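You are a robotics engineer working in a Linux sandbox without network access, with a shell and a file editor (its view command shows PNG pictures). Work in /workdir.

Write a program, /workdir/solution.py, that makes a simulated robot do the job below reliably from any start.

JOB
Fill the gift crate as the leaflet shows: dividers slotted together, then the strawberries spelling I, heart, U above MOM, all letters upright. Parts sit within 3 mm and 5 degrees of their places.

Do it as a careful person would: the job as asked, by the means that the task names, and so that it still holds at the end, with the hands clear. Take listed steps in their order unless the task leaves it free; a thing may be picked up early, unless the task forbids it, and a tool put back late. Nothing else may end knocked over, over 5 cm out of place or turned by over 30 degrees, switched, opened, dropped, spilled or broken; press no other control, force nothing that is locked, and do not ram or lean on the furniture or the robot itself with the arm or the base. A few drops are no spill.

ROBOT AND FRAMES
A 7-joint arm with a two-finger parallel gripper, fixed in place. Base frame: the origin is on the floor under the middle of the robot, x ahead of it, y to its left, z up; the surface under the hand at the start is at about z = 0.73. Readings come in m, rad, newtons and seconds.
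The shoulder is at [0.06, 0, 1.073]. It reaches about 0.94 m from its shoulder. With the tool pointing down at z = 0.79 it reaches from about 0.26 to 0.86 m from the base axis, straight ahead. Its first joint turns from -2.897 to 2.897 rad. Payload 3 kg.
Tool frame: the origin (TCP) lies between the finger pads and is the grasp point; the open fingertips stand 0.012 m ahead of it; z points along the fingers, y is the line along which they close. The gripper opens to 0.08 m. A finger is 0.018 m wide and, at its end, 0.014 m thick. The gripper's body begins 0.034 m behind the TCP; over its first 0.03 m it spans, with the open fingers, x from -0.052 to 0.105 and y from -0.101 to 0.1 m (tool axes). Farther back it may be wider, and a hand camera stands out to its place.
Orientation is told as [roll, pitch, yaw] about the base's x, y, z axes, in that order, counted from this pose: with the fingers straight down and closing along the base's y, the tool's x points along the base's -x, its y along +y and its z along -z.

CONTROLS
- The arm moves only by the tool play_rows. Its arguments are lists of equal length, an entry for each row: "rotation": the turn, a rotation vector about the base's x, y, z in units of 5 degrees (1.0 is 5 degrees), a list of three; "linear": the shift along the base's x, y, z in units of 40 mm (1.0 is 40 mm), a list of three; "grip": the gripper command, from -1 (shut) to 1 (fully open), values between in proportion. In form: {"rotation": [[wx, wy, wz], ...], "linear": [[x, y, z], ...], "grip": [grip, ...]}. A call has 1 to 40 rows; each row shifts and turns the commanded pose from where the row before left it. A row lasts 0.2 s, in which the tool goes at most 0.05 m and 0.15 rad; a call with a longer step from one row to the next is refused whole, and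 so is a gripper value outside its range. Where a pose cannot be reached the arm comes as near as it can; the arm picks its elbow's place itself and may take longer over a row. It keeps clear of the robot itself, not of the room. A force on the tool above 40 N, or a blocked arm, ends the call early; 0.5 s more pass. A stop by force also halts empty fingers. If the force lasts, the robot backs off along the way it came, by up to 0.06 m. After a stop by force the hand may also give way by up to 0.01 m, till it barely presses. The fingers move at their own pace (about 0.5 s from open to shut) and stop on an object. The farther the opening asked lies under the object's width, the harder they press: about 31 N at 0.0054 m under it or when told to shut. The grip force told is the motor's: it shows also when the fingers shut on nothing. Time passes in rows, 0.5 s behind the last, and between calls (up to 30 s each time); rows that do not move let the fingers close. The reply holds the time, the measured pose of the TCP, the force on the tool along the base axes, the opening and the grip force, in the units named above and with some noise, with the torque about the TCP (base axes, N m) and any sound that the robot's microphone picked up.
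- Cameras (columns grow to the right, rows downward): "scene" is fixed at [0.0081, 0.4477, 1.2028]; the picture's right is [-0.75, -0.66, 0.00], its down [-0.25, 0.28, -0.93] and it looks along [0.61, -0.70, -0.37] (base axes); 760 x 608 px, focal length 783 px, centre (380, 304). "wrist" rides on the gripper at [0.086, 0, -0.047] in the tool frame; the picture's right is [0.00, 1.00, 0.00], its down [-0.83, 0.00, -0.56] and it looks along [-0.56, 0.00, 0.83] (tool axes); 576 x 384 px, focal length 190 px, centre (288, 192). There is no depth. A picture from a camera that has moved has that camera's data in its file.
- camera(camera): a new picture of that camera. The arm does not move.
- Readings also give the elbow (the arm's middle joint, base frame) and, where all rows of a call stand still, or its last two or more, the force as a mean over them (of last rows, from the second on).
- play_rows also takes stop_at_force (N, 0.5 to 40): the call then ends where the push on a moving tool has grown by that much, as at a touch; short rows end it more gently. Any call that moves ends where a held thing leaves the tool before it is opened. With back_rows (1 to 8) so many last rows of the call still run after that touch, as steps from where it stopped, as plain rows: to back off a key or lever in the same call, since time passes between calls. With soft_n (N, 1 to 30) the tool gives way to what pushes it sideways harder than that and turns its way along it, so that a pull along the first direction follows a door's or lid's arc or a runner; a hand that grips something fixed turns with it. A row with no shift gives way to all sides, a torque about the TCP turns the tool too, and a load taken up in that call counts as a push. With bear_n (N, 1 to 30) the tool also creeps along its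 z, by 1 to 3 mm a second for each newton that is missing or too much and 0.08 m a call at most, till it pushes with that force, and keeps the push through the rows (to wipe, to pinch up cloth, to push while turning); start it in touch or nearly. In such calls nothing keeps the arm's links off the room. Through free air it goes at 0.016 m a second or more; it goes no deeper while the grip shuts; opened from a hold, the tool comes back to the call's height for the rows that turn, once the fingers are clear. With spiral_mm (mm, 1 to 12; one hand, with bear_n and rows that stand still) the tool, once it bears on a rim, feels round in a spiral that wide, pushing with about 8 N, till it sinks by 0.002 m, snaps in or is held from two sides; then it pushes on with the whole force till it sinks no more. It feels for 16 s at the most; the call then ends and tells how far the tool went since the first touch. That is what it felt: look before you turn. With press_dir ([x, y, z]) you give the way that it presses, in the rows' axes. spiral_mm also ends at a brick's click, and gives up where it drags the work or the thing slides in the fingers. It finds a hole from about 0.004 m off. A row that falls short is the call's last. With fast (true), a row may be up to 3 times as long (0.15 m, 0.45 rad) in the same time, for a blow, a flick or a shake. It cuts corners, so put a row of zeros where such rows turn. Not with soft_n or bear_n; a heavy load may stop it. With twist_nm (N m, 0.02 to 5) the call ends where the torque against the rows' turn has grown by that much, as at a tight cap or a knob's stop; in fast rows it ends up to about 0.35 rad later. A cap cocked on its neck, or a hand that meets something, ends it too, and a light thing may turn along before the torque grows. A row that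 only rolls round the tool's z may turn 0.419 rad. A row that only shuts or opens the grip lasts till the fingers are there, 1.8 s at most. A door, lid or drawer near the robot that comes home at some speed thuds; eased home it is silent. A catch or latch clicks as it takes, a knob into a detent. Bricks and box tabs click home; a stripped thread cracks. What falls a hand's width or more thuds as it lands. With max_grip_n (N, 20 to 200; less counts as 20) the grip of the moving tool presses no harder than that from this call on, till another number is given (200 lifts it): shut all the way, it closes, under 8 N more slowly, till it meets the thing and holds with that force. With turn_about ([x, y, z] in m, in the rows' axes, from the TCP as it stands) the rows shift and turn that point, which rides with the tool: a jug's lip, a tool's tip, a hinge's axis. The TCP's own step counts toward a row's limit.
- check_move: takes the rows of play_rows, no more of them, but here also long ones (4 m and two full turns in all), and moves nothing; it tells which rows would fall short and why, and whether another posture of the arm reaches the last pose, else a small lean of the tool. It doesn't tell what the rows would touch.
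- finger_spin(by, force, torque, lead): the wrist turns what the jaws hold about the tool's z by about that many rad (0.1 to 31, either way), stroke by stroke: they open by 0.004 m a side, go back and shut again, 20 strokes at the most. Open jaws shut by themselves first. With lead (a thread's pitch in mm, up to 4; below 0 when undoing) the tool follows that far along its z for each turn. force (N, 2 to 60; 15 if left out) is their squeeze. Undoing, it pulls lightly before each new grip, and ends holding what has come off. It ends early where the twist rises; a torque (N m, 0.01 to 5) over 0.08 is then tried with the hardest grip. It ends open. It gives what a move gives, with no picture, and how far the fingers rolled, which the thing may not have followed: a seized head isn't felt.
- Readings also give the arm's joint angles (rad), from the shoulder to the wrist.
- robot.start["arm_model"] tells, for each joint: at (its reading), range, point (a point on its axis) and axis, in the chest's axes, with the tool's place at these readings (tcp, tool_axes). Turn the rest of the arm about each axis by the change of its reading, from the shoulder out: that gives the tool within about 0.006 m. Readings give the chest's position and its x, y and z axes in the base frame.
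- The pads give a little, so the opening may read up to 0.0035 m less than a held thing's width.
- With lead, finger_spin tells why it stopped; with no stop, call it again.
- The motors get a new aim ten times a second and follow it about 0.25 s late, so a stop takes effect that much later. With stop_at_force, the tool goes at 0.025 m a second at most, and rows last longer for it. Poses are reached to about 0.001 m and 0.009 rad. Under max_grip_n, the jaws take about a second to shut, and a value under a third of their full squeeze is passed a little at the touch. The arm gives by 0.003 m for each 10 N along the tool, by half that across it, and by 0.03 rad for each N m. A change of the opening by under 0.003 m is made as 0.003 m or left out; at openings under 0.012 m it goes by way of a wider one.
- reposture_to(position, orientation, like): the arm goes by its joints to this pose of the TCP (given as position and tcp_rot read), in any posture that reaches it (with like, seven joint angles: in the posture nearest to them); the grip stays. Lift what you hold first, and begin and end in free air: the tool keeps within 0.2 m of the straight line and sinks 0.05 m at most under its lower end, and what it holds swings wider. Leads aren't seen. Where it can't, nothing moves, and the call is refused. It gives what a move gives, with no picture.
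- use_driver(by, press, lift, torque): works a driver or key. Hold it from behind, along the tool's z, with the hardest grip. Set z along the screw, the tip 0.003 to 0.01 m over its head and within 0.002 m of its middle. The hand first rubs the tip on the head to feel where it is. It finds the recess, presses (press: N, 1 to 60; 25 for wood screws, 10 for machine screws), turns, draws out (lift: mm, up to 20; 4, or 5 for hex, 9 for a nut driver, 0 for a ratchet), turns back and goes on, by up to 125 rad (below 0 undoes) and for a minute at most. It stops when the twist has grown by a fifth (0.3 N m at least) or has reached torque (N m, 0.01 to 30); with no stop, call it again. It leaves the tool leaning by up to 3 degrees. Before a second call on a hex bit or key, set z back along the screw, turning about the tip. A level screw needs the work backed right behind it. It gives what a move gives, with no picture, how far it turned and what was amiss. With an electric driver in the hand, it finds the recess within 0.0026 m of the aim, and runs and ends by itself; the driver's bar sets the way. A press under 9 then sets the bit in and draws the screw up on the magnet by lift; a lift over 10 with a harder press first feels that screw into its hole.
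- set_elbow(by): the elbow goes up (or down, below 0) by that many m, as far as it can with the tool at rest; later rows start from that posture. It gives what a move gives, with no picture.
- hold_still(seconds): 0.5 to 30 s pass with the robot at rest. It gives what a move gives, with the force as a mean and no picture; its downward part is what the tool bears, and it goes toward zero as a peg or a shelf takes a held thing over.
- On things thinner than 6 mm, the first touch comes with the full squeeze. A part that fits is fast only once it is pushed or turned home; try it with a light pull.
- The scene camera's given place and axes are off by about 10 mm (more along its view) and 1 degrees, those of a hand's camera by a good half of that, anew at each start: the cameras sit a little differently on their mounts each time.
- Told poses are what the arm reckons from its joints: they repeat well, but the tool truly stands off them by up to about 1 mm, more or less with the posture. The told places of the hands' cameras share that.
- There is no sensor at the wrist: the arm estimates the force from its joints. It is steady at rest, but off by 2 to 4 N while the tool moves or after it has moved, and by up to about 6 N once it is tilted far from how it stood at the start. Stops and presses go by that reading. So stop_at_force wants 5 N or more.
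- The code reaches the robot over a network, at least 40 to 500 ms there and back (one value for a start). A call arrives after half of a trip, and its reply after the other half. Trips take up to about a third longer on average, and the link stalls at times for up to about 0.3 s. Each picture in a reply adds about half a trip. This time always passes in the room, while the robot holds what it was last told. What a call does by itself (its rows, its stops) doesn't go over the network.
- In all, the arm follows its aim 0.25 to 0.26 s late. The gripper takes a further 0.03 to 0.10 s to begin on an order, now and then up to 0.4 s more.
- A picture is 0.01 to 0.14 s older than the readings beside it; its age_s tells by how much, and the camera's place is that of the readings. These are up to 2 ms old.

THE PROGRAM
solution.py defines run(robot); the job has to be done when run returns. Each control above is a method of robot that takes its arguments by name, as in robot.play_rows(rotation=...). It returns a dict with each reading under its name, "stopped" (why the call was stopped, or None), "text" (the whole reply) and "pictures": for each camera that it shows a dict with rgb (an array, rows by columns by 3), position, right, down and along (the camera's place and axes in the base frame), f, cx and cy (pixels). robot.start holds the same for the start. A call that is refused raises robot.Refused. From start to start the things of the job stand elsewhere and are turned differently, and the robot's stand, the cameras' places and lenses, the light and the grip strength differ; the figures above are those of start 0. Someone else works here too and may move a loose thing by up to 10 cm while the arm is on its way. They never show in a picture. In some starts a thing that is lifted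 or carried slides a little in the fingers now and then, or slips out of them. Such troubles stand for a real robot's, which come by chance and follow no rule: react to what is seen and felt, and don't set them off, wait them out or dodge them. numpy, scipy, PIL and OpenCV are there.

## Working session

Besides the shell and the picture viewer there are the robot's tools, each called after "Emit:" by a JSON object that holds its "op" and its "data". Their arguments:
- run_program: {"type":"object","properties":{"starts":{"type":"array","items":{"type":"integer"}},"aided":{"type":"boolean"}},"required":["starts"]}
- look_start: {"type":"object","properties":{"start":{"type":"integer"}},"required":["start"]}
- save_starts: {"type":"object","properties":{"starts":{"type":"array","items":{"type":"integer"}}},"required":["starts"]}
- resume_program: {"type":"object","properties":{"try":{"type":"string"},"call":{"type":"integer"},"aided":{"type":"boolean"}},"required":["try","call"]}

Start 0 reads:
time: 0.0
position: [0.4737, -0.2105, 0.9774]
tcp_rot: [0.0, 0.0, 0.002]
force: [0.0, 0.0, 0.0]
wrist_torque: [0.0, 0.0, 0.0]
grip_width: 0.08
gripper_force: 0.1
joint angles: [0.524, -0.209, -0.993, 2.463, -0.243, 0.81, -0.291]
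elbow: [0.076, -0.071, 1.3912]
chest position: [0.0001, 0.0002, 1.073]
chest axes: [[1.0, 0.0004, 0.0], [-0.0004, 1.0, 0.0], [0.0, 0.0, 1.0]]
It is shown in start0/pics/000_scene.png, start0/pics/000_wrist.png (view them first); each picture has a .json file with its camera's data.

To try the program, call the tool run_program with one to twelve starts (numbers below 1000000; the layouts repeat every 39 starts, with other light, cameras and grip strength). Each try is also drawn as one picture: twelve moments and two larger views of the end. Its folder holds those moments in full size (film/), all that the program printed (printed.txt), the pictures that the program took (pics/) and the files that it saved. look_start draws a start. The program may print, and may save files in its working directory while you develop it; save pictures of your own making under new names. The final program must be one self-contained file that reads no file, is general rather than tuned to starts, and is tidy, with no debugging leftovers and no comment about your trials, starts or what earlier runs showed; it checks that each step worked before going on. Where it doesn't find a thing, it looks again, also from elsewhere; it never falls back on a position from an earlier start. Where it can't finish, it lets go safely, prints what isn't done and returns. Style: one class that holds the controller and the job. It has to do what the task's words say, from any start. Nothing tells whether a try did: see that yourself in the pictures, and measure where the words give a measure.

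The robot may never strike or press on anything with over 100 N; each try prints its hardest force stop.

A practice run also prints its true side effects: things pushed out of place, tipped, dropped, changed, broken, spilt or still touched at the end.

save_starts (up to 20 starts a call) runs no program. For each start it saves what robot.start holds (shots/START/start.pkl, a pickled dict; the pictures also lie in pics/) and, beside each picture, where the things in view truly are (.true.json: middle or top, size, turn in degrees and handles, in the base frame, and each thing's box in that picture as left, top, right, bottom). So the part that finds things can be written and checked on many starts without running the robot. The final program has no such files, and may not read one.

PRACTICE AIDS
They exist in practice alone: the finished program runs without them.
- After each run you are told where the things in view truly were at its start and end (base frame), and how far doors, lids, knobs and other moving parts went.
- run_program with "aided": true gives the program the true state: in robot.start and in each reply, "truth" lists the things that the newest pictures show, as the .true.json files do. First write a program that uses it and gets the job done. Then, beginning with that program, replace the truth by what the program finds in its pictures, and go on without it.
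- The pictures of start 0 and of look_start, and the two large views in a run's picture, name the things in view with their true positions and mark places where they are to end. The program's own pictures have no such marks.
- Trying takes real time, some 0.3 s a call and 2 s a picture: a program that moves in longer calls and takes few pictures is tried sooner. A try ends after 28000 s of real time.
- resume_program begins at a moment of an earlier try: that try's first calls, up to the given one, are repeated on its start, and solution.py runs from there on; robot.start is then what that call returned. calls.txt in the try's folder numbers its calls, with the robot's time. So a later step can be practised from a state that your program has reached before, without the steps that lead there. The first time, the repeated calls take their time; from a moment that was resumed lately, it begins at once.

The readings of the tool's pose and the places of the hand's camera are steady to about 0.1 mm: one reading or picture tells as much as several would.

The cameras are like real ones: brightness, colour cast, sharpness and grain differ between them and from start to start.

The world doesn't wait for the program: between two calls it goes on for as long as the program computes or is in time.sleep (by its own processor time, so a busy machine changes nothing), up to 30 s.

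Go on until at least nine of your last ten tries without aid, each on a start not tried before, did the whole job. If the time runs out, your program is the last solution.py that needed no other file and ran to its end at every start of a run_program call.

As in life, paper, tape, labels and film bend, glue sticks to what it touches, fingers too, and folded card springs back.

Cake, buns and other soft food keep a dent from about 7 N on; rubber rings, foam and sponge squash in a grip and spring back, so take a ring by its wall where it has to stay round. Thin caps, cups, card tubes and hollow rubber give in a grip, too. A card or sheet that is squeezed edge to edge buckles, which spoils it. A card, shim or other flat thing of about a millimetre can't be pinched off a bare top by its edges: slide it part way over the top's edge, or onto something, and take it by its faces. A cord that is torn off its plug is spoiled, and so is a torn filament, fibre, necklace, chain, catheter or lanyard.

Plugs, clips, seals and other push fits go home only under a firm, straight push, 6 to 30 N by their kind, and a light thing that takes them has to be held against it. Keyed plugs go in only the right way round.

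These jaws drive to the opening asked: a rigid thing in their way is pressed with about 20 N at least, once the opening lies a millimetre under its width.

```bash
cd /workdir; ls -laR . | head -50; cat start0/pics/*.json; nproc; free -g; python3 -V; python3 -c "import cv2, scipy, numpy; print(cv2.__version__, scipy.__version__, numpy.__version__)"
```

```text
.:
total 16
drwxr-xr-x  4 agent agent 4096 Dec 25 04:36 .
drwxr-xr-x 22 root  root  4096 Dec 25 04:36 ..
drwxr-xr-x  2 agent agent 4096 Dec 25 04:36 pics
drwxr-xr-x  3 agent agent 4096 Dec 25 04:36 start0

./pics:
total 8
drwxr-xr-x 2 agent agent 4096 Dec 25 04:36 .
drwxr-xr-x 4 agent agent 4096 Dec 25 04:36 ..

./start0:
total 12
drwxr-xr-x 3 agent agent 4096 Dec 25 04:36 .
drwxr-xr-x 4 agent agent 4096 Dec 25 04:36 ..
drwxr-xr-x 2 agent agent 4096 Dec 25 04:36 pics

./start0/pics:
total 904
drwxr-xr-x 2 agent agent   4096 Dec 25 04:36 .
drwxr-xr-x 3 agent agent   4096 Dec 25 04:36 ..
-rw-r--r-- 1 agent agent    199 Jan  1  1970 000_scene.json
-rw-r--r-- 1 agent agent 648641 Jan  1  1970 000_scene.png
-rw-r--r-- 1 agent agent    196 Jan  1  1970 000_wrist.json
-rw-r--r-- 1 agent agent 254494 Jan  1  1970 000_wrist.png
{"position": [0.0081, 0.4477, 1.2028], "right": [-0.7505, -0.6609, 0.0], "down": [-0.2476, 0.2812, -0.9272], "along": [0.6127, -0.6958, -0.3747], "f": 782.8, "cx": 380.0, "cy": 304.0, "age_s": 0.025}{"position": [0.3885, -0.2109, 1.0249], "right": [-0.0018, 1.0, 0.0013], "down": [0.8268, 0.0007, 0.5626], "along": [0.5626, 0.0021, -0.8268], "f": 190.4, "cx": 288.0, "cy": 192.0, "age_s": 0.048}2
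               total        used        free      shared  buff/cache   available
Mem:               3           0           3           0           0           3
Swap:              0           0           0
Python 3.13.15
4.12.0 1.16.1 2.3.5
```

View /workdir/start0/pics/000_scene.png

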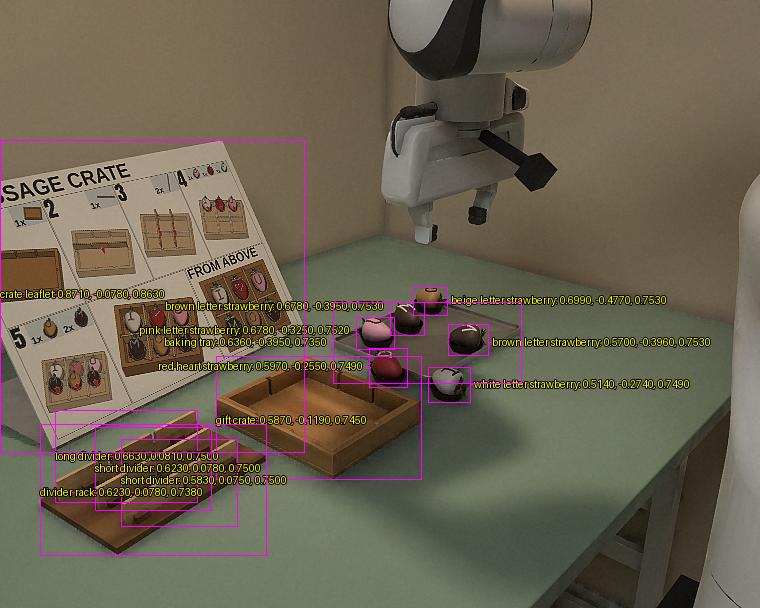

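View /workdir/start0/pics/000_wrist.png

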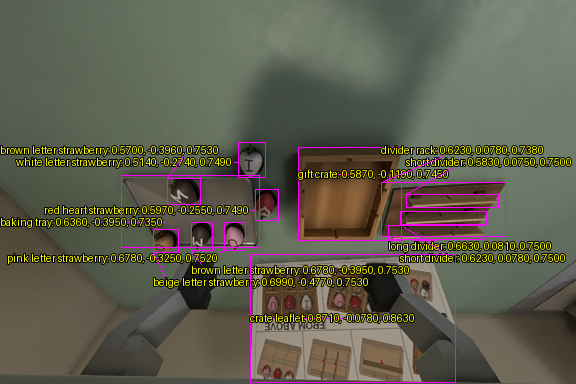

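Emit:
{"op": "save_starts", "data": {"starts": [0,1,2,3,4,5,6,7,8,9,10,11,12,13,14,15,16,17,18,19]}}

```text
shots/0: start.pkl, pics/000_scene.true.json, pics/000_wrist.true.json
shots/1: start.pkl, pics/000_scene.true.json, pics/000_wrist.true.json
shots/2: start.pkl, pics/000_scene.true.json, pics/000_wrist.true.json
shots/3: start.pkl, pics/000_scene.true.json, pics/000_wrist.true.json
shots/4: start.pkl, pics/000_scene.true.json, pics/000_wrist.true.json
shots/5: start.pkl, pics/000_scene.true.json, pics/000_wrist.true.json
shots/6: start.pkl, pics/000_scene.true.json, pics/000_wrist.true.json
shots/7: start.pkl, pics/000_scene.true.json, pics/000_wrist.true.json
shots/8: start.pkl, pics/000_scene.true.json, pics/000_wrist.true.json
shots/9: start.pkl, pics/000_scene.true.json, pics/000_wrist.true.json
shots/10: start.pkl, pics/000_scene.true.json, pics/000_wrist.true.json
shots/11: start.pkl, pics/000_scene.true.json, pics/000_wrist.true.json
shots/12: start.pkl, pics/000_scene.true.json, pics/000_wrist.true.json
shots/13: start.pkl, pics/000_scene.true.json, pics/000_wrist.true.json
shots/14: start.pkl, pics/000_scene.true.json, pics/000_wrist.true.json
shots/15: start.pkl, pics/000_scene.true.json, pics/000_wrist.true.json
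shots/16: start.pkl, pics/000_scene.true.json, pics/000_wrist.true.json
shots/17: start.pkl, pics/000_scene.true.json, pics/000_wrist.true.json
shots/18: start.pkl, pics/000_scene.true.json, pics/000_wrist.true.json
shots/19: start.pkl, pics/000_scene.true.json, pics/000_wrist.true.json
```

```bash
cd /workdir; ls -R shots/0; cat shots/0/pics/000_scene.true.json; echo; python3 -c "
import pickle
s=pickle.load(open('shots/0/start.pkl','rb'))
for k,v in s.items():
    if k=='pictures':
        for c,p in v.items(): print(c,{a:(b if a!='rgb' else b.shape) for a,b in p.items()})
    else: print(k,repr(v))
"
```

```text
shots/0:
pics
start.pkl

shots/0/pics:
000_scene.json
000_scene.png
000_scene.true.json
000_wrist.json
000_wrist.png
000_wrist.true.json
{"time_s": 0.0, "things": [{"name": "gift crate", "centre": [0.587, -0.119, 0.745], "size": [0.184, 0.152, 0.03], "yaw": 2.0, "tilt": 0, "foot_top_z": [0.73, 0.76], "box": [216, 356, 421, 479]}, {"name": "long divider", "centre": [0.663, 0.081, 0.75], "size": [0.172, 0.004, 0.024], "yaw": -85.0, "tilt": 0, "foot_top_z": [0.738, 0.762], "box": [55, 410, 197, 502]}, {"name": "short divider", "centre": [0.583, 0.075, 0.75], "size": [0.14, 0.004, 0.024], "yaw": -85.0, "tilt": 0, "foot_top_z": [0.738, 0.762], "box": [121, 439, 237, 526]}, {"name": "short divider", "centre": [0.623, 0.078, 0.75], "size": [0.14, 0.004, 0.024], "yaw": -85.0, "tilt": 0, "foot_top_z": [0.738, 0.762], "box": [95, 427, 211, 510]}, {"name": "white letter strawberry", "centre": [0.514, -0.274, 0.749], "size": [0.042, 0.054, 0.038], "yaw": 83.0, "tilt": 0, "foot_top_z": [0.73, 0.768], "box": [428, 367, 470, 402]}, {"name": "red heart strawberry", "centre": [0.597, -0.255, 0.749], "size": [0.042, 0.054, 0.038], "yaw": -101.0, "tilt": 0, "foot_top_z": [0.73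, 0.768], "box": [369, 348, 407, 387]}, {"name": "pink letter strawberry", "centre": [0.678, -0.325, 0.752], "size": [0.042, 0.054, 0.037], "yaw": -82.0, "tilt": 0, "foot_top_z": [0.734, 0.771], "box": [356, 317, 394, 349]}, {"name": "brown letter strawberry", "centre": [0.678, -0.395, 0.753], "size": [0.042, 0.054, 0.038], "yaw": -102.0, "tilt": 0, "foot_top_z": [0.734, 0.772], "box": [390, 302, 424, 335]}, {"name": "beige letter strawberry", "centre": [0.699, -0.477, 0.753], "size": [0.042, 0.054, 0.038], "yaw": 94.0, "tilt": 0, "foot_top_z": [0.734, 0.772], "box": [413, 287, 447, 315]}, {"name": "brown letter strawberry", "centre": [0.57, -0.396, 0.753], "size": [0.042, 0.054, 0.038], "yaw": 121.0, "tilt": 0, "foot_top_z": [0.734, 0.772], "box": [448, 324, 488, 355]}, {"name": "baking tray", "centre": [0.636, -0.395, 0.735], "size": [0.23, 0.18, 0.011], "yaw": -90.0, "tilt": 0, "foot_top_z": [0.73, 0.741], "box": [333, 302, 521, 383]}, {"name": "divider rack", "centre": [0.623, 0.078, 0.738], "size": [0.19, 0.12, 0.016], "yaw": -85.0, "tilt": 0, "foot_top_z": [0.73, 0.746], "box": [40, 424, 266, 555]}, {"name": "crate leaflet", "centre": [0.871, -0.078, 0.863], "size": [0.42, 0.193, 0.265], "yaw": -84.0, "tilt": 0, "foot_top_z": [0.73, 0.995], "box": [0, 140, 304, 452]}]}
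stopped None
text 'time: 0.0\nposition: [0.4737, -0.2105, 0.9774]\ntcp_rot: [0.0, 0.0, 0.002]\nforce: [0.0, 0.0, 0.0]\nwrist_torque: [0.0, 0.0, 0.0]\ngrip_width: 0.08\ngripper_force: 0.1\njoint angles: [0.524, -0.209, -0.993, 2.463, -0.243, 0.81, -0.291]\nelbow: [0.076, -0.071, 1.3912]\nchest position: [0.0001, 0.0002, 1.073]\nchest axes: [[1.0, 0.0004, 0.0], [-0.0004, 1.0, 0.0], [0.0, 0.0, 1.0]]'
time 0.0
position [0.4737, -0.2105, 0.9774]
tcp_rot [0.0, 0.0, 0.002]
force [0.0, 0.0, 0.0]
wrist_torque [0.0, 0.0, 0.0]
grip_width 0.08
gripper_force 0.1
joint angles [0.524, -0.209, -0.993, 2.463, -0.243, 0.81, -0.291]
elbow [0.076, -0.071, 1.3912]
chest position [0.0001, 0.0002, 1.073]
chest axes [[1.0, 0.0004, 0.0], [-0.0004, 1.0, 0.0], [0.0, 0.0, 1.0]]
scene {'position': array([0.0081, 0.4477, 1.2028]), 'right': array([-0.7505, -0.6609,  0.    ]), 'down': array([-0.2476,  0.2812, -0.9272]), 'along': array([ 0.6127, -0.6958, -0.3747]), 'f': 782.8, 'cx': 380.0, 'cy': 304.0, 'age_s': 0.025, 'rgb': (608, 760, 3)}
wrist {'position': array([ 0.3885, -0.2109,  1.0249]), 'right': array([-0.0018,  1.    ,  0.0013]), 'down': array([8.268e-01, 7.000e-04, 5.626e-01]), 'along': array([ 0.5626,  0.0021, -0.8268]), 'f': 190.4, 'cx': 288.0, 'cy': 192.0, 'age_s': 0.048, 'rgb': (384, 576, 3)}
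arm_model {'at': [0.5229, -0.20892, -0.99362, 2.46231, -0.2426, 0.80896, -0.29182], 'range': [[-2.86234, 2.86234], [-1.72788, 1.72788], [-2.86234, 2.86234], [0.10472, 3.03687], [-2.86234, 2.86234], [-0.57596, 3.12414], [-3.64774, 2.07694]], 'point': [[0.06, 0.0, 0.0], [0.06, 0.0, 0.0], [0.0032, -0.0327, 0.3091], [0.0759, -0.0706, 0.3185], [0.3893, -0.1853, 0.1114], [0.3893, -0.1853, 0.1114], [0.4737, -0.2106, 0.0045]], 'axis': [[0.0, 0.0, 1.0], [-0.4994, 0.8664, 0.0], [-0.1797, -0.1036, 0.9783], [0.4376, 0.8822, 0.1738], [0.6932, -0.208, -0.6901], [0.2872, 0.9579, -0.0001], [0.0002, -0.0002, -1.0]], 'slides': [False, False, False, False, False, False, False], 'tcp': [0.4737, -0.2106, -0.0955], 'tool_axes': [[-1.0, -0.0006, -0.0002], [-0.0006, 1.0, -0.0002], [0.0002, -0.0002, -1.0]]}
```

View /workdir/shots/0/pics/000_scene.png

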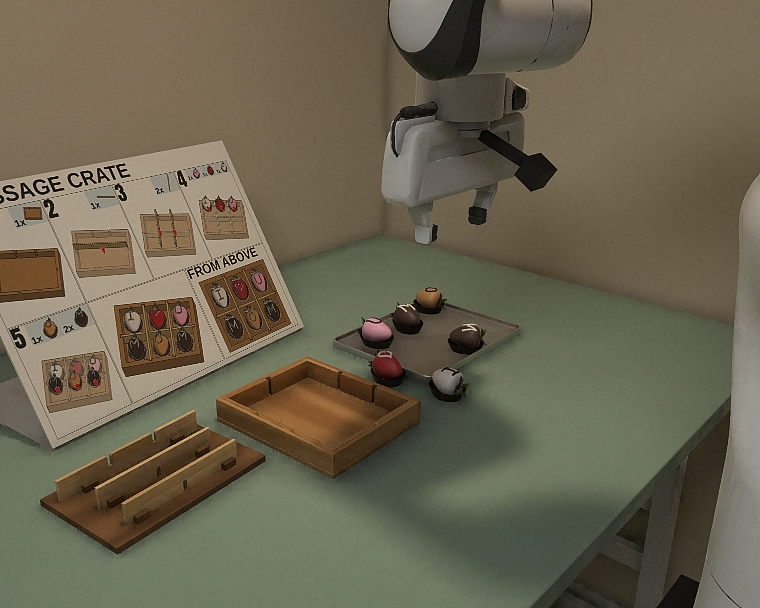

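```bash
cd /workdir; mkdir -p v; python3 -c "
import cv2,numpy as np
im=cv2.imread('shots/0/pics/000_scene.png')
cv2.imwrite('v/a.png',cv2.resize(im[130:460,0:320],None,fx=3.5,fy=3.5,interpolation=cv2.INTER_CUBIC))
cv2.imwrite('v/b.png',cv2.resize(im[270:570,30:540],None,fx=3,fy=3,interpolation=cv2.INTER_CUBIC))
ims=[cv2.resize(cv2.imread(f'shots/{i}/pics/000_scene.png'),(500,400),interpolation=cv2.INTER_AREA) for i in range(1,13)]
cv2.imwrite('v/c.png',np.vstack([np.hstack(ims[i*4:i*4+4]) for i in range(3)]))
"
python3 -c "
import json,pickle
for i in range(20):
    s=pickle.load(open(f'shots/{i}/start.pkl','rb'))
    print(i,s['position'],s['tcp_rot'],s['chest position'],s['pictures']['scene']['position'],s['pictures']['scene']['f'],s['pictures']['wrist']['f'])
    for t in json.load(open(f'shots/{i}/pics/000_scene.true.json'))['things']:
        if i<5: print('   ',t['name'],t['centre'],t['size'],t['yaw'],t['tilt'])
"
```

```text
0 [0.4737, -0.2105, 0.9774] [0.0, 0.0, 0.002] [0.0001, 0.0002, 1.073] [0.0081 0.4477 1.2028] 782.8 190.4
    gift crate [0.587, -0.119, 0.745] [0.184, 0.152, 0.03] 2.0 0
    long divider [0.663, 0.081, 0.75] [0.172, 0.004, 0.024] -85.0 0
    short divider [0.583, 0.075, 0.75] [0.14, 0.004, 0.024] -85.0 0
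    short divider [0.623, 0.078, 0.75] [0.14, 0.004, 0.024] -85.0 0
    white letter strawberry [0.514, -0.274, 0.749] [0.042, 0.054, 0.038] 83.0 0
    red heart strawberry [0.597, -0.255, 0.749] [0.042, 0.054, 0.038] -101.0 0
    pink letter strawberry [0.678, -0.325, 0.752] [0.042, 0.054, 0.037] -82.0 0
    brown letter strawberry [0.678, -0.395, 0.753] [0.042, 0.054, 0.038] -102.0 0
    beige letter strawberry [0.699, -0.477, 0.753] [0.042, 0.054, 0.038] 94.0 0
    brown letter strawberry [0.57, -0.396, 0.753] [0.042, 0.054, 0.038] 121.0 0
    baking tray [0.636, -0.395, 0.735] [0.23, 0.18, 0.011] -90.0 0
    divider rack [0.623, 0.078, 0.738] [0.19, 0.12, 0.016] -85.0 0
    crate leaflet [0.871, -0.078, 0.863] [0.42, 0.193, 0.265] -84.0 0
1 [0.4853, -0.0184, 1.0543] [0.0, 0.0, 0.0] [0.0001, 0.0, 1.0728] [-0.0278  0.8657  1.37  ] 835.2 190.4
    gift crate [0.626, -0.089, 0.745] [0.184, 0.152, 0.03] -158.0 0
    long divider [0.663, 0.213, 0.75] [0.172, 0.004, 0.024] -62.0 0
    short divider [0.592, 0.175, 0.75] [0.14, 0.004, 0.024] -62.0 0
    short divider [0.627, 0.194, 0.75] [0.14, 0.004, 0.024] -62.0 0
    white letter strawberry [0.519, -0.255, 0.749] [0.042, 0.054, 0.038] -64.0 0
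    red heart strawberry [0.515, -0.346, 0.749] [0.042, 0.054, 0.038] -124.0 0
    pink letter strawberry [0.683, -0.286, 0.752] [0.042, 0.054, 0.037] -82.0 0
    brown letter strawberry [0.69, -0.382, 0.753] [0.042, 0.054, 0.038] -4.0 0
    beige letter strawberry [0.614, -0.439, 0.753] [0.042, 0.054, 0.038] 88.0 0
    brown letter strawberry [0.605, -0.27, 0.753] [0.042, 0.054, 0.038] -25.0 0
    divider rack [0.627, 0.194, 0.738] [0.19, 0.12, 0.016] -62.0 0
2 [0.5096, -0.1083, 1.0463] [0.0, 0.0, 0.0] [0.0001, 0.0, 1.0729] [-0.5517  0.6966  1.3014] 835.2 190.4
    gift crate [0.571, 0.357, 0.745] [0.184, 0.152, 0.03] 45.0 0
    long divider [0.436, 0.57, 0.75] [0.172, 0.004, 0.024] -45.0 0
    short divider [0.379, 0.513, 0.75] [0.14, 0.004, 0.024] -45.0 0
    short divider [0.407, 0.542, 0.75] [0.14, 0.004, 0.024] -45.0 0
    white letter strawberry [0.8, 0.131, 0.753] [0.042, 0.054, 0.038] -32.0 0
    red heart strawberry [0.604, 0.191, 0.749] [0.042, 0.054, 0.038] 33.0 0
    pink letter strawberry [0.759, 0.287, 0.752] [0.042, 0.054, 0.037] -38.0 0
    brown letter strawberry [0.808, 0.236, 0.753] [0.042, 0.054, 0.038] -58.0 0
    beige letter strawberry [0.856, 0.187, 0.753] [0.042, 0.054, 0.038] -24.0 0
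    brown letter strawberry [0.698, 0.24, 0.753] [0.042, 0.054, 0.038] 126.0 0
3 [0.1965, 0.4413, 1.0595] [0.0, 0.0, 0.0] [0.0, 0.0001, 1.0733] [-0.3279  0.4654  1.1743] 743.9 190.4
    gift crate [0.492, 0.396, 0.745] [0.184, 0.152, 0.03] -132.0 0
    long divider [0.363, 0.647, 0.75] [0.172, 0.004, 0.024] -35.0 0
    short divider [0.318, 0.582, 0.75] [0.14, 0.004, 0.024] -35.0 0
    short divider [0.34, 0.614, 0.75] [0.14, 0.004, 0.024] -35.0 0
    white letter strawberry [0.704, 0.183, 0.753] [0.042, 0.054, 0.038] -46.0 0
    red heart strawberry [0.606, 0.305, 0.753] [0.042, 0.054, 0.038] -80.0 0
    pink letter strawberry [0.704, 0.344, 0.752] [0.042, 0.054, 0.037] -52.0 0
    brown letter strawberry [0.739, 0.283, 0.753] [0.042, 0.054, 0.038] -72.0 0
    beige letter strawberry [0.773, 0.223, 0.753] [0.042, 0.054, 0.038] -38.0 0
    brown letter strawberry [0.669, 0.243, 0.753] [0.042, 0.054, 0.038] -55.0 0
    divider rack [0.34, 0.614, 0.738] [0.19, 0.12, 0.016] -35.0 0
4 [0.3662, -0.2918, 1.0281] [0.002, 0.0, 0.002] [-0.0002, -0.0, 1.073] [0.4414 0.7002 1.0849] 822.2 190.4
    gift crate [0.619, -0.141, 0.745] [0.184, 0.152, 0.03] -99.0 0
    long divider [0.67, 0.143, 0.75] [0.172, 0.004, 0.024] -97.0 0
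    short divider [0.591, 0.153, 0.75] [0.14, 0.004, 0.024] -97.0 0
    short divider [0.63, 0.148, 0.75] [0.14, 0.004, 0.024] -97.0 0
    white letter strawberry [0.568, -0.46, 0.753] [0.042, 0.054, 0.038] -57.0 0
    red heart strawberry [0.61, -0.321, 0.753] [0.042, 0.054, 0.038] -117.0 0
    pink letter strawberry [0.69, -0.33, 0.752] [0.042, 0.054, 0.037] -89.0 0
    brown letter strawberry [0.682, -0.4, 0.753] [0.042, 0.054, 0.038] -109.0 0
    beige letter strawberry [0.673, -0.468, 0.753] [0.042, 0.054, 0.038] -75.0 0
    brown letter strawberry [0.602, -0.39, 0.753] [0.042, 0.054, 0.038] -92.0 0
    baking tray [0.64, -0.395, 0.735] [0.23, 0.18, 0.011] -97.0 0
5 [0.4117, 0.2567, 1.0161] [0.0, 0.0, 0.0] [0.0, 0.0001, 1.0729] [0.2064 0.6918 1.1335] 835.2 190.4
6 [0.4097, 0.0741, 1.0633] [0.0, 0.0, 0.001] [-0.0001, -0.0, 1.073] [0.2476 0.7392 1.0838] 835.2 190.4
7 [0.4666, 0.1328, 1.0431] [0.0, 0.0, 0.0] [-0.0001, 0.0001, 1.0729] [-0.093   0.4708  1.1096] 835.2 190.4
8 [0.4283, 0.3502, 1.0001] [0.0, 0.0, 0.0] [-0.0001, 0.0001, 1.0728] [-0.2749  0.6601  1.1423] 835.2 190.4
9 [0.4732, -0.1513, 0.9901] [0.0, 0.0, -0.002] [-0.0002, 0.0001, 1.073] [0.1304 0.5292 1.04  ] 799.2 190.4
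10 [0.0909, 0.4116, 1.0797] [0.0, 0.0, 0.0] [0.0001, 0.0001, 1.0731] [-0.2915  0.7341  1.1832] 835.2 190.4
11 [0.4007, 0.0893, 1.0743] [0.0, 0.0, 0.0] [-0.0002, -0.0, 1.0731] [-0.1174  0.9218  1.1261] 800.9 190.4
12 [0.4382, -0.1662, 0.9836] [0.0, -0.002, 0.0] [-0.0001, 0.0001, 1.0729] [0.2464 0.5479 1.1244] 835.2 190.4
13 [0.1624, 0.3968, 0.9935] [0.002, 0.0, 0.002] [0.0, -0.0001, 1.0731] [-0.209   0.7902  1.1572] 835.2 190.4
14 [0.2891, -0.2718, 1.0332] [-0.002, -0.005, -0.003] [-0.0002, -0.0, 1.073] [0.2933 0.6384 1.0751] 835.2 190.4
15 [0.3959, -0.201, 1.0697] [0.003, -0.002, -0.005] [-0.0001, -0.0001, 1.073] [-0.0076  0.7966  1.3118] 835.2 190.4
16 [0.51, 0.0617, 0.9916] [0.0, 0.0, -0.001] [-0.0, -0.0001, 1.073] [-0.1978  0.6906  1.2177] 788.1 190.4
17 [0.4278, -0.1055, 1.0746] [0.0, 0.0, -0.001] [0.0, -0.0, 1.073] [0.2622 0.5474 1.1762] 830.4 190.4
18 [0.4581, 0.0248, 1.0482] [0.0, 0.0, 0.0] [0.0001, -0.0, 1.0729] [-0.2181  0.8229  1.0873] 835.2 190.4
19 [0.3904, -0.2215, 1.0628] [0.0, 0.0, 0.0] [-0.0001, 0.0002, 1.073] [0.3056 0.6028 1.1019] 804.5 190.4
```

View /workdir/v/a.png

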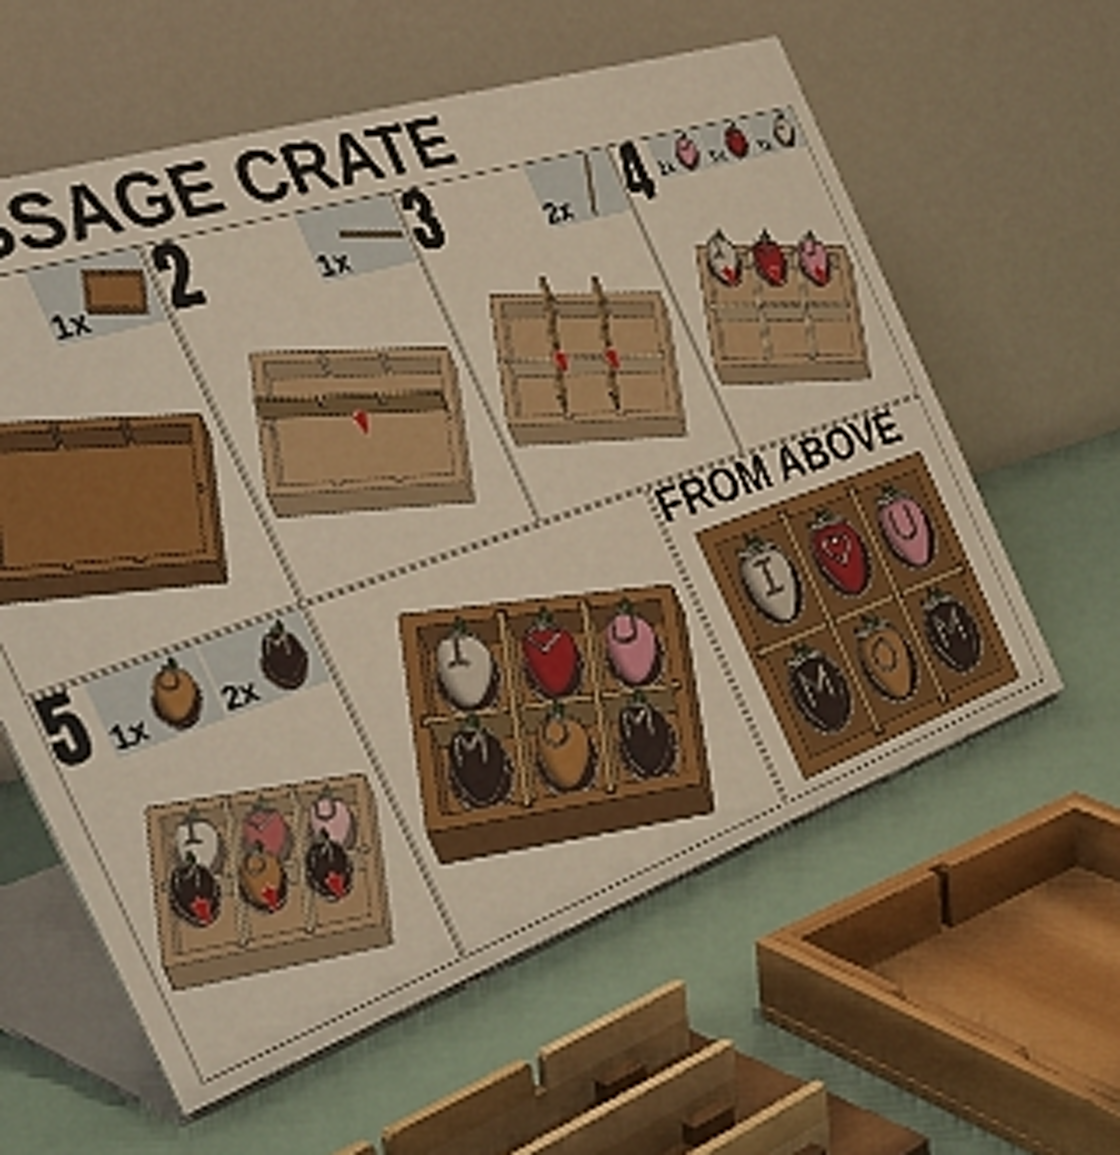

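View /workdir/v/b.png

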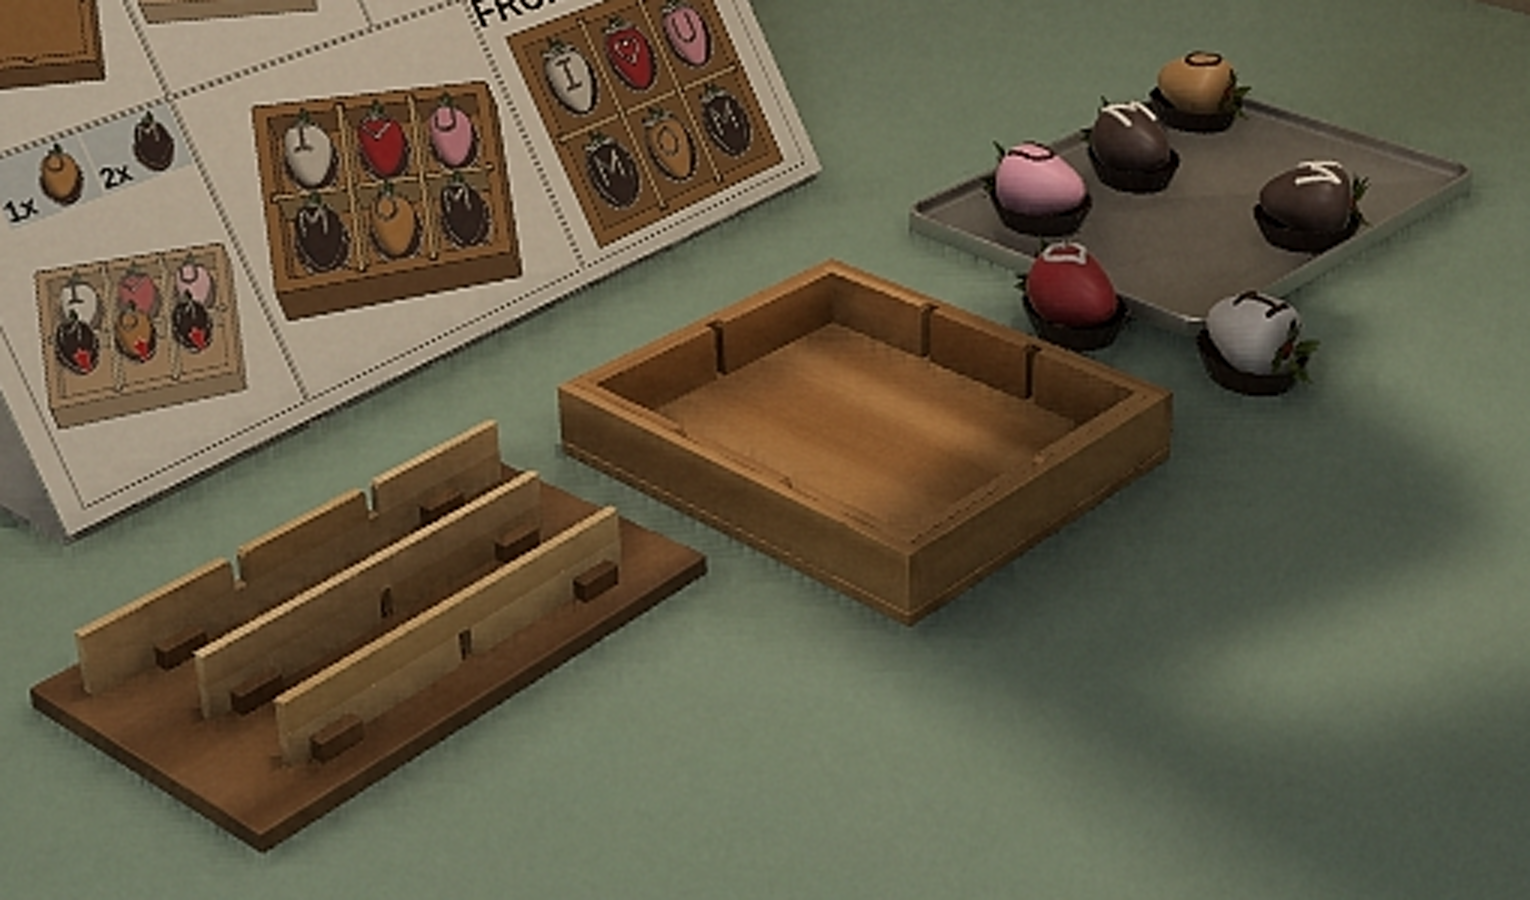

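View /workdir/v/c.png

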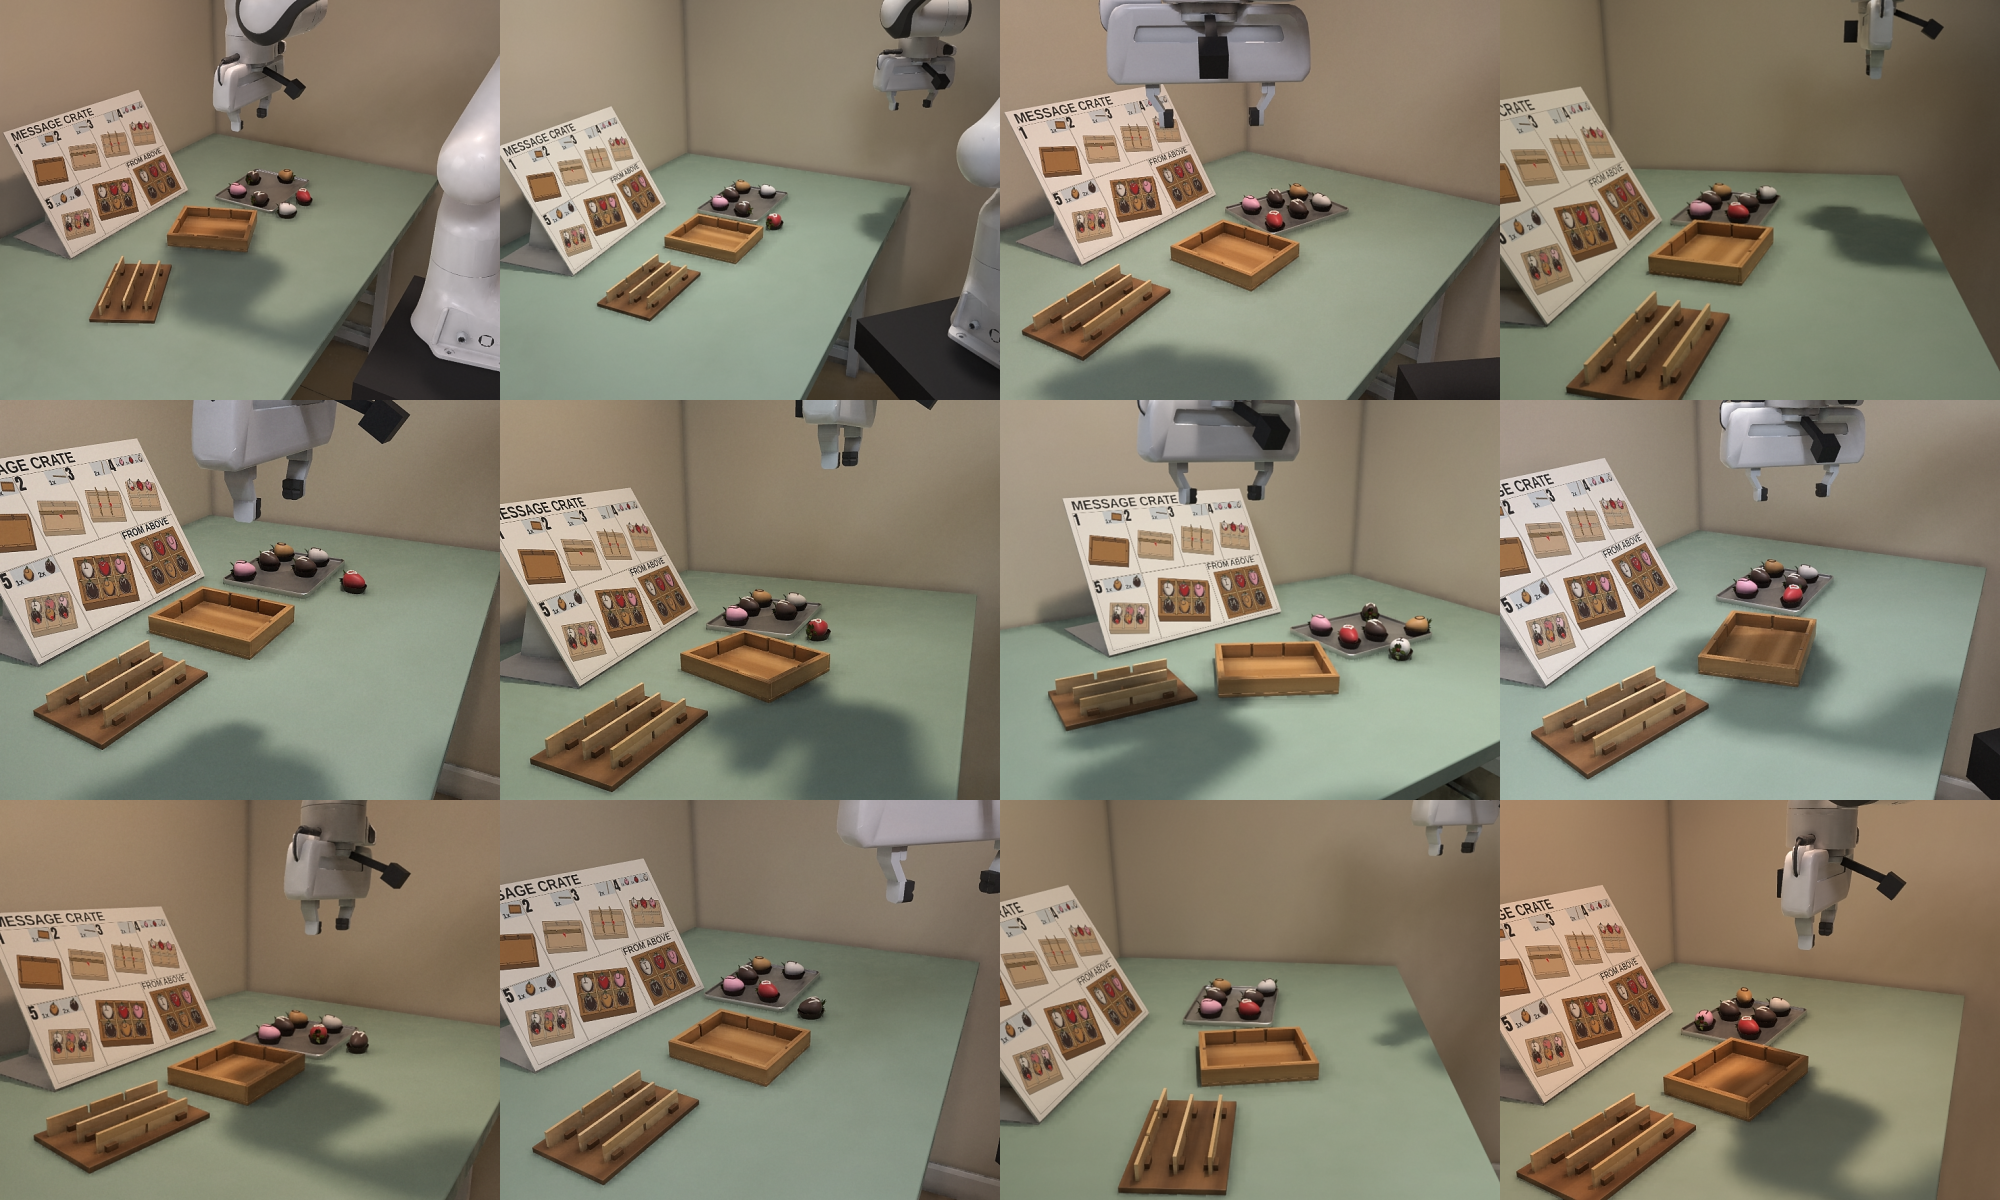

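Emit:
{"op": "save_starts", "data": {"starts": [20,21,22,23,24,25,26,27,28,29,30,31,32,33,34,35,36,37,38,39]}}

```text
shots/20: start.pkl, pics/000_scene.true.json, pics/000_wrist.true.json
shots/21: start.pkl, pics/000_scene.true.json, pics/000_wrist.true.json
shots/22: start.pkl, pics/000_scene.true.json, pics/000_wrist.true.json
shots/23: start.pkl, pics/000_scene.true.json, pics/000_wrist.true.json
shots/24: start.pkl, pics/000_scene.true.json, pics/000_wrist.true.json
shots/25: start.pkl, pics/000_scene.true.json, pics/000_wrist.true.json
shots/26: start.pkl, pics/000_scene.true.json, pics/000_wrist.true.json
shots/27: start.pkl, pics/000_scene.true.json, pics/000_wrist.true.json
shots/28: start.pkl, pics/000_scene.true.json, pics/000_wrist.true.json
shots/29: start.pkl, pics/000_scene.true.json, pics/000_wrist.true.json
shots/30: start.pkl, pics/000_scene.true.json, pics/000_wrist.true.json
shots/31: start.pkl, pics/000_scene.true.json, pics/000_wrist.true.json
shots/32: start.pkl, pics/000_scene.true.json, pics/000_wrist.true.json
shots/33: start.pkl, pics/000_scene.true.json, pics/000_wrist.true.json
shots/34: start.pkl, pics/000_scene.true.json, pics/000_wrist.true.json
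shots/35: start.pkl, pics/000_scene.true.json, pics/000_wrist.true.json
shots/36: start.pkl, pics/000_scene.true.json, pics/000_wrist.true.json
shots/37: start.pkl, pics/000_scene.true.json, pics/000_wrist.true.json
shots/38: start.pkl, pics/000_scene.true.json, pics/000_wrist.true.json
shots/39: start.pkl, pics/000_scene.true.json, pics/000_wrist.true.json
```

Emit:
{"op": "look_start", "data": {"start": 2}}

```text
time: 0.0
position: [0.5096, -0.1083, 1.0463]
tcp_rot: [0.0, 0.0, 0.0]
force: [0.0, 0.0, 0.0]
wrist_torque: [0.0, 0.0, 0.0]
grip_width: 0.08
gripper_force: 0.0
joint angles: [0.126, -0.239, -0.351, 2.388, -0.098, 0.981, -0.162]
elbow: [0.0639, -0.0281, 1.3982]
chest position: [0.0001, 0.0, 1.0729]
chest axes: [[1.0, 0.0, 0.0], [0.0, 1.0, 0.0], [0.0, 0.0, 1.0]]
pictures: runs/003_start2/pics/000_scene.png, runs/003_start2/pics/000_wrist.png
```

```bash
cd /workdir; cat > lay.py <<'E'
import json,pickle,numpy as np,cv2
tiles=[]
for i in range(40):
    s=pickle.load(open(f'shots/{i}/start.pkl','rb'))
    T={}
    for c in ('scene','wrist'):
        for t in json.load(open(f'shots/{i}/pics/000_{c}.true.json'))['things']:
            T[(t['name'],tuple(t['centre']))]=t
    im=np.full((330,300,3),255,np.uint8)
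    def px(p): return (int(170-p[1]*180),int(260-p[0]*220*180/220))
    cv2.circle(im,px([0,0]),10,(0,0,0),1); cv2.circle(im,px([0.06,0]),int(.8*180),(200,200,200),1)
    cv2.circle(im,px(s['position']),3,(0,0,255),-1)
    cv2.circle(im,px(s['pictures']['scene']['position']),3,(255,0,0),-1)
    rs=[];o=''
    for t in T.values():
        a=np.radians(t['yaw']);R=np.array([[np.cos(a),-np.sin(a)],[np.sin(a),np.cos(a)]])
        P=[np.array(t['centre'][:2])+R@(np.array(k)*t['size'][:2]/2) for k in ([1,1],[1,-1],[-1,-1],[-1,1])]
        cv2.polylines(im,[np.array([px(p) for p in P])],True,(0,0,0) if 'straw' not in t['name'] else (0,0,200),1)
        if 'straw' in t['name']: rs.append(np.hypot(t['centre'][0]-.06,t['centre'][1]))
        if t['name'] in('gift crate','long divider','crate leaflet'): o+=f" {t['name'][:8]} {t['centre']} {t['yaw']}"
        if t['tilt']!=0: print('TILT',t)
    print(i,len(T),len(rs),'rmax %.3f'%max(rs),o)
    cv2.putText(im,str(i),(5,20),0,.6,(0,0,0))
    tiles.append(im[50:290])
cv2.imwrite('v/a.png',np.vstack([np.hstack(tiles[i*7:i*7+7]+[tiles[0]*0]*(7-len(tiles[i*7:i*7+7]))) for i in range(6)]))
E
python3 lay.py
```

```text
0 13 6 rmax 0.797  gift cra [0.587, -0.119, 0.745] 2.0 long div [0.663, 0.081, 0.75] -85.0 crate le [0.871, -0.078, 0.863] -84.0
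1 11 6 rmax 0.737  gift cra [0.626, -0.089, 0.745] -158.0 long div [0.663, 0.213, 0.75] -62.0
2 10 6 rmax 0.818  gift cra [0.571, 0.357, 0.745] 45.0 long div [0.436, 0.57, 0.75] -45.0
3 11 6 rmax 0.747  gift cra [0.492, 0.396, 0.745] -132.0 long div [0.363, 0.647, 0.75] -35.0
4 11 6 rmax 0.771  gift cra [0.619, -0.141, 0.745] -99.0 long div [0.67, 0.143, 0.75] -97.0
5 11 6 rmax 0.716  gift cra [0.622, -0.01, 0.745] -2.0 long div [0.67, 0.221, 0.75] -96.0
6 11 6 rmax 0.729  gift cra [0.563, -0.025, 0.745] 161.0 long div [0.669, 0.228, 0.75] -94.0
7 11 6 rmax 0.731  gift cra [0.571, -0.027, 0.745] -119.0 long div [0.665, 0.207, 0.75] -94.0
8 13 6 rmax 0.779  gift cra [0.47, 0.376, 0.745] -34.0 long div [0.381, 0.632, 0.75] -60.0 crate le [0.688, 0.648, 0.863] -39.0
9 12 6 rmax 0.786  gift cra [0.621, -0.14, 0.745] -88.0 long div [0.67, 0.097, 0.75] -95.0
10 10 6 rmax 0.823  gift cra [0.486, 0.467, 0.745] -141.0 long div [0.374, 0.71, 0.75] -50.0
11 10 6 rmax 0.820  gift cra [0.514, 0.422, 0.745] -121.0 long div [0.409, 0.667, 0.75] -40.0
12 12 6 rmax 0.824  gift cra [0.558, -0.181, 0.745] -99.0 long div [0.668, 0.048, 0.75] -98.0
13 11 6 rmax 0.821  gift cra [0.57, 0.439, 0.745] -39.0 long div [0.408, 0.668, 0.75] -25.0
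14 10 6 rmax 0.854  gift cra [0.715, -0.168, 0.745] 4.0 long div [0.761, 0.095, 0.75] -90.0
15 10 6 rmax 0.773  gift cra [0.638, -0.136, 0.745] -30.0 long div [0.661, 0.095, 0.75] -90.0
TILT {'name': 'red heart strawberry', 'centre': [0.656, 0.153, 0.75], 'size': [0.042, 0.054, 0.038], 'yaw': -42.0, 'tilt': 2, 'foot_top_z': [0.73, 0.77], 'box': [322, 191, 349, 219]}
16 11 6 rmax 0.779  gift cra [0.525, 0.4, 0.745] -167.0 long div [0.395, 0.612, 0.75] -51.0
17 11 6 rmax 0.823  gift cra [0.62, -0.203, 0.745] -89.0 long div [0.664, 0.042, 0.75] -81.0
18 10 6 rmax 0.790  gift cra [0.544, 0.403, 0.745] 64.0 long div [0.368, 0.645, 0.75] -21.0
19 11 6 rmax 0.797  gift cra [0.617, -0.142, 0.745] 69.0 long div [0.667, 0.088, 0.75] -113.0
20 11 6 rmax 0.823  gift cra [0.585, -0.188, 0.745] -135.0 long div [0.661, 0.045, 0.75] -90.0
21 11 6 rmax 0.829  gift cra [0.741, 0.025, 0.745] -7.0 long div [0.811, 0.256, 0.75] -80.0
22 11 6 rmax 0.755  gift cra [0.446, 0.487, 0.745] -125.0 long div [0.342, 0.672, 0.75] -51.0
23 11 6 rmax 0.813  gift cra [0.57, -0.15, 0.745] -12.0 long div [0.661, 0.095, 0.75] -90.0
24 12 6 rmax 0.784  gift cra [0.487, 0.385, 0.745] 20.0 long div [0.4, 0.605, 0.75] -45.0
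25 11 6 rmax 0.743  gift cra [0.616, -0.06, 0.745] 113.0 long div [0.67, 0.179, 0.75] -100.0
26 11 6 rmax 0.767  gift cra [0.449, 0.406, 0.745] 26.0 long div [0.365, 0.641, 0.75] -45.0
27 11 6 rmax 0.751  gift cra [0.634, -0.021, 0.745] 62.0 long div [0.664, 0.206, 0.75] -91.0
28 12 6 rmax 0.760  gift cra [0.553, -0.078, 0.745] 74.0 long div [0.668, 0.214, 0.75] -87.0 crate le [0.891, -0.018, 0.863] -91.0
TILT {'name': 'brown letter strawberry', 'centre': [0.684, 0.193, 0.75], 'size': [0.042, 0.054, 0.038], 'yaw': 133.0, 'tilt': 4, 'foot_top_z': [0.729, 0.771], 'box': [304, 241, 325, 260]}
29 10 6 rmax 0.824  gift cra [0.532, 0.474, 0.745] 141.0 long div [0.398, 0.691, 0.75] -22.0
30 11 6 rmax 0.854  gift cra [0.703, -0.12, 0.745] -99.0 long div [0.768, 0.095, 0.75] -89.0
31 11 6 rmax 0.774  gift cra [0.609, -0.078, 0.745] -74.0 long div [0.666, 0.167, 0.75] -85.0
32 13 6 rmax 0.762  gift cra [0.566, -0.077, 0.745] 78.0 long div [0.661, 0.145, 0.75] -90.0 crate le [0.884, -0.101, 0.863] -95.0
33 11 6 rmax 0.843  gift cra [0.599, 0.338, 0.745] -50.0 long div [0.462, 0.549, 0.75] -41.0
34 10 6 rmax 0.784  gift cra [0.487, 0.515, 0.745] -47.0 long div [0.349, 0.733, 0.75] -45.0
35 10 6 rmax 0.791  gift cra [0.517, 0.517, 0.745] -36.0 long div [0.365, 0.711, 0.75] -45.0
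36 10 6 rmax 0.813  gift cra [0.607, -0.136, 0.745] -70.0 long div [0.665, 0.096, 0.75] -95.0
37 10 6 rmax 0.830  gift cra [0.525, 0.441, 0.745] -128.0 long div [0.364, 0.717, 0.75] -43.0
38 10 6 rmax 0.761  gift cra [0.526, 0.414, 0.745] -30.0 long div [0.402, 0.614, 0.75] -47.0
39 11 6 rmax 0.797  gift cra [0.587, -0.119, 0.745] 2.0 long div [0.663, 0.081, 0.75] -85.0
```

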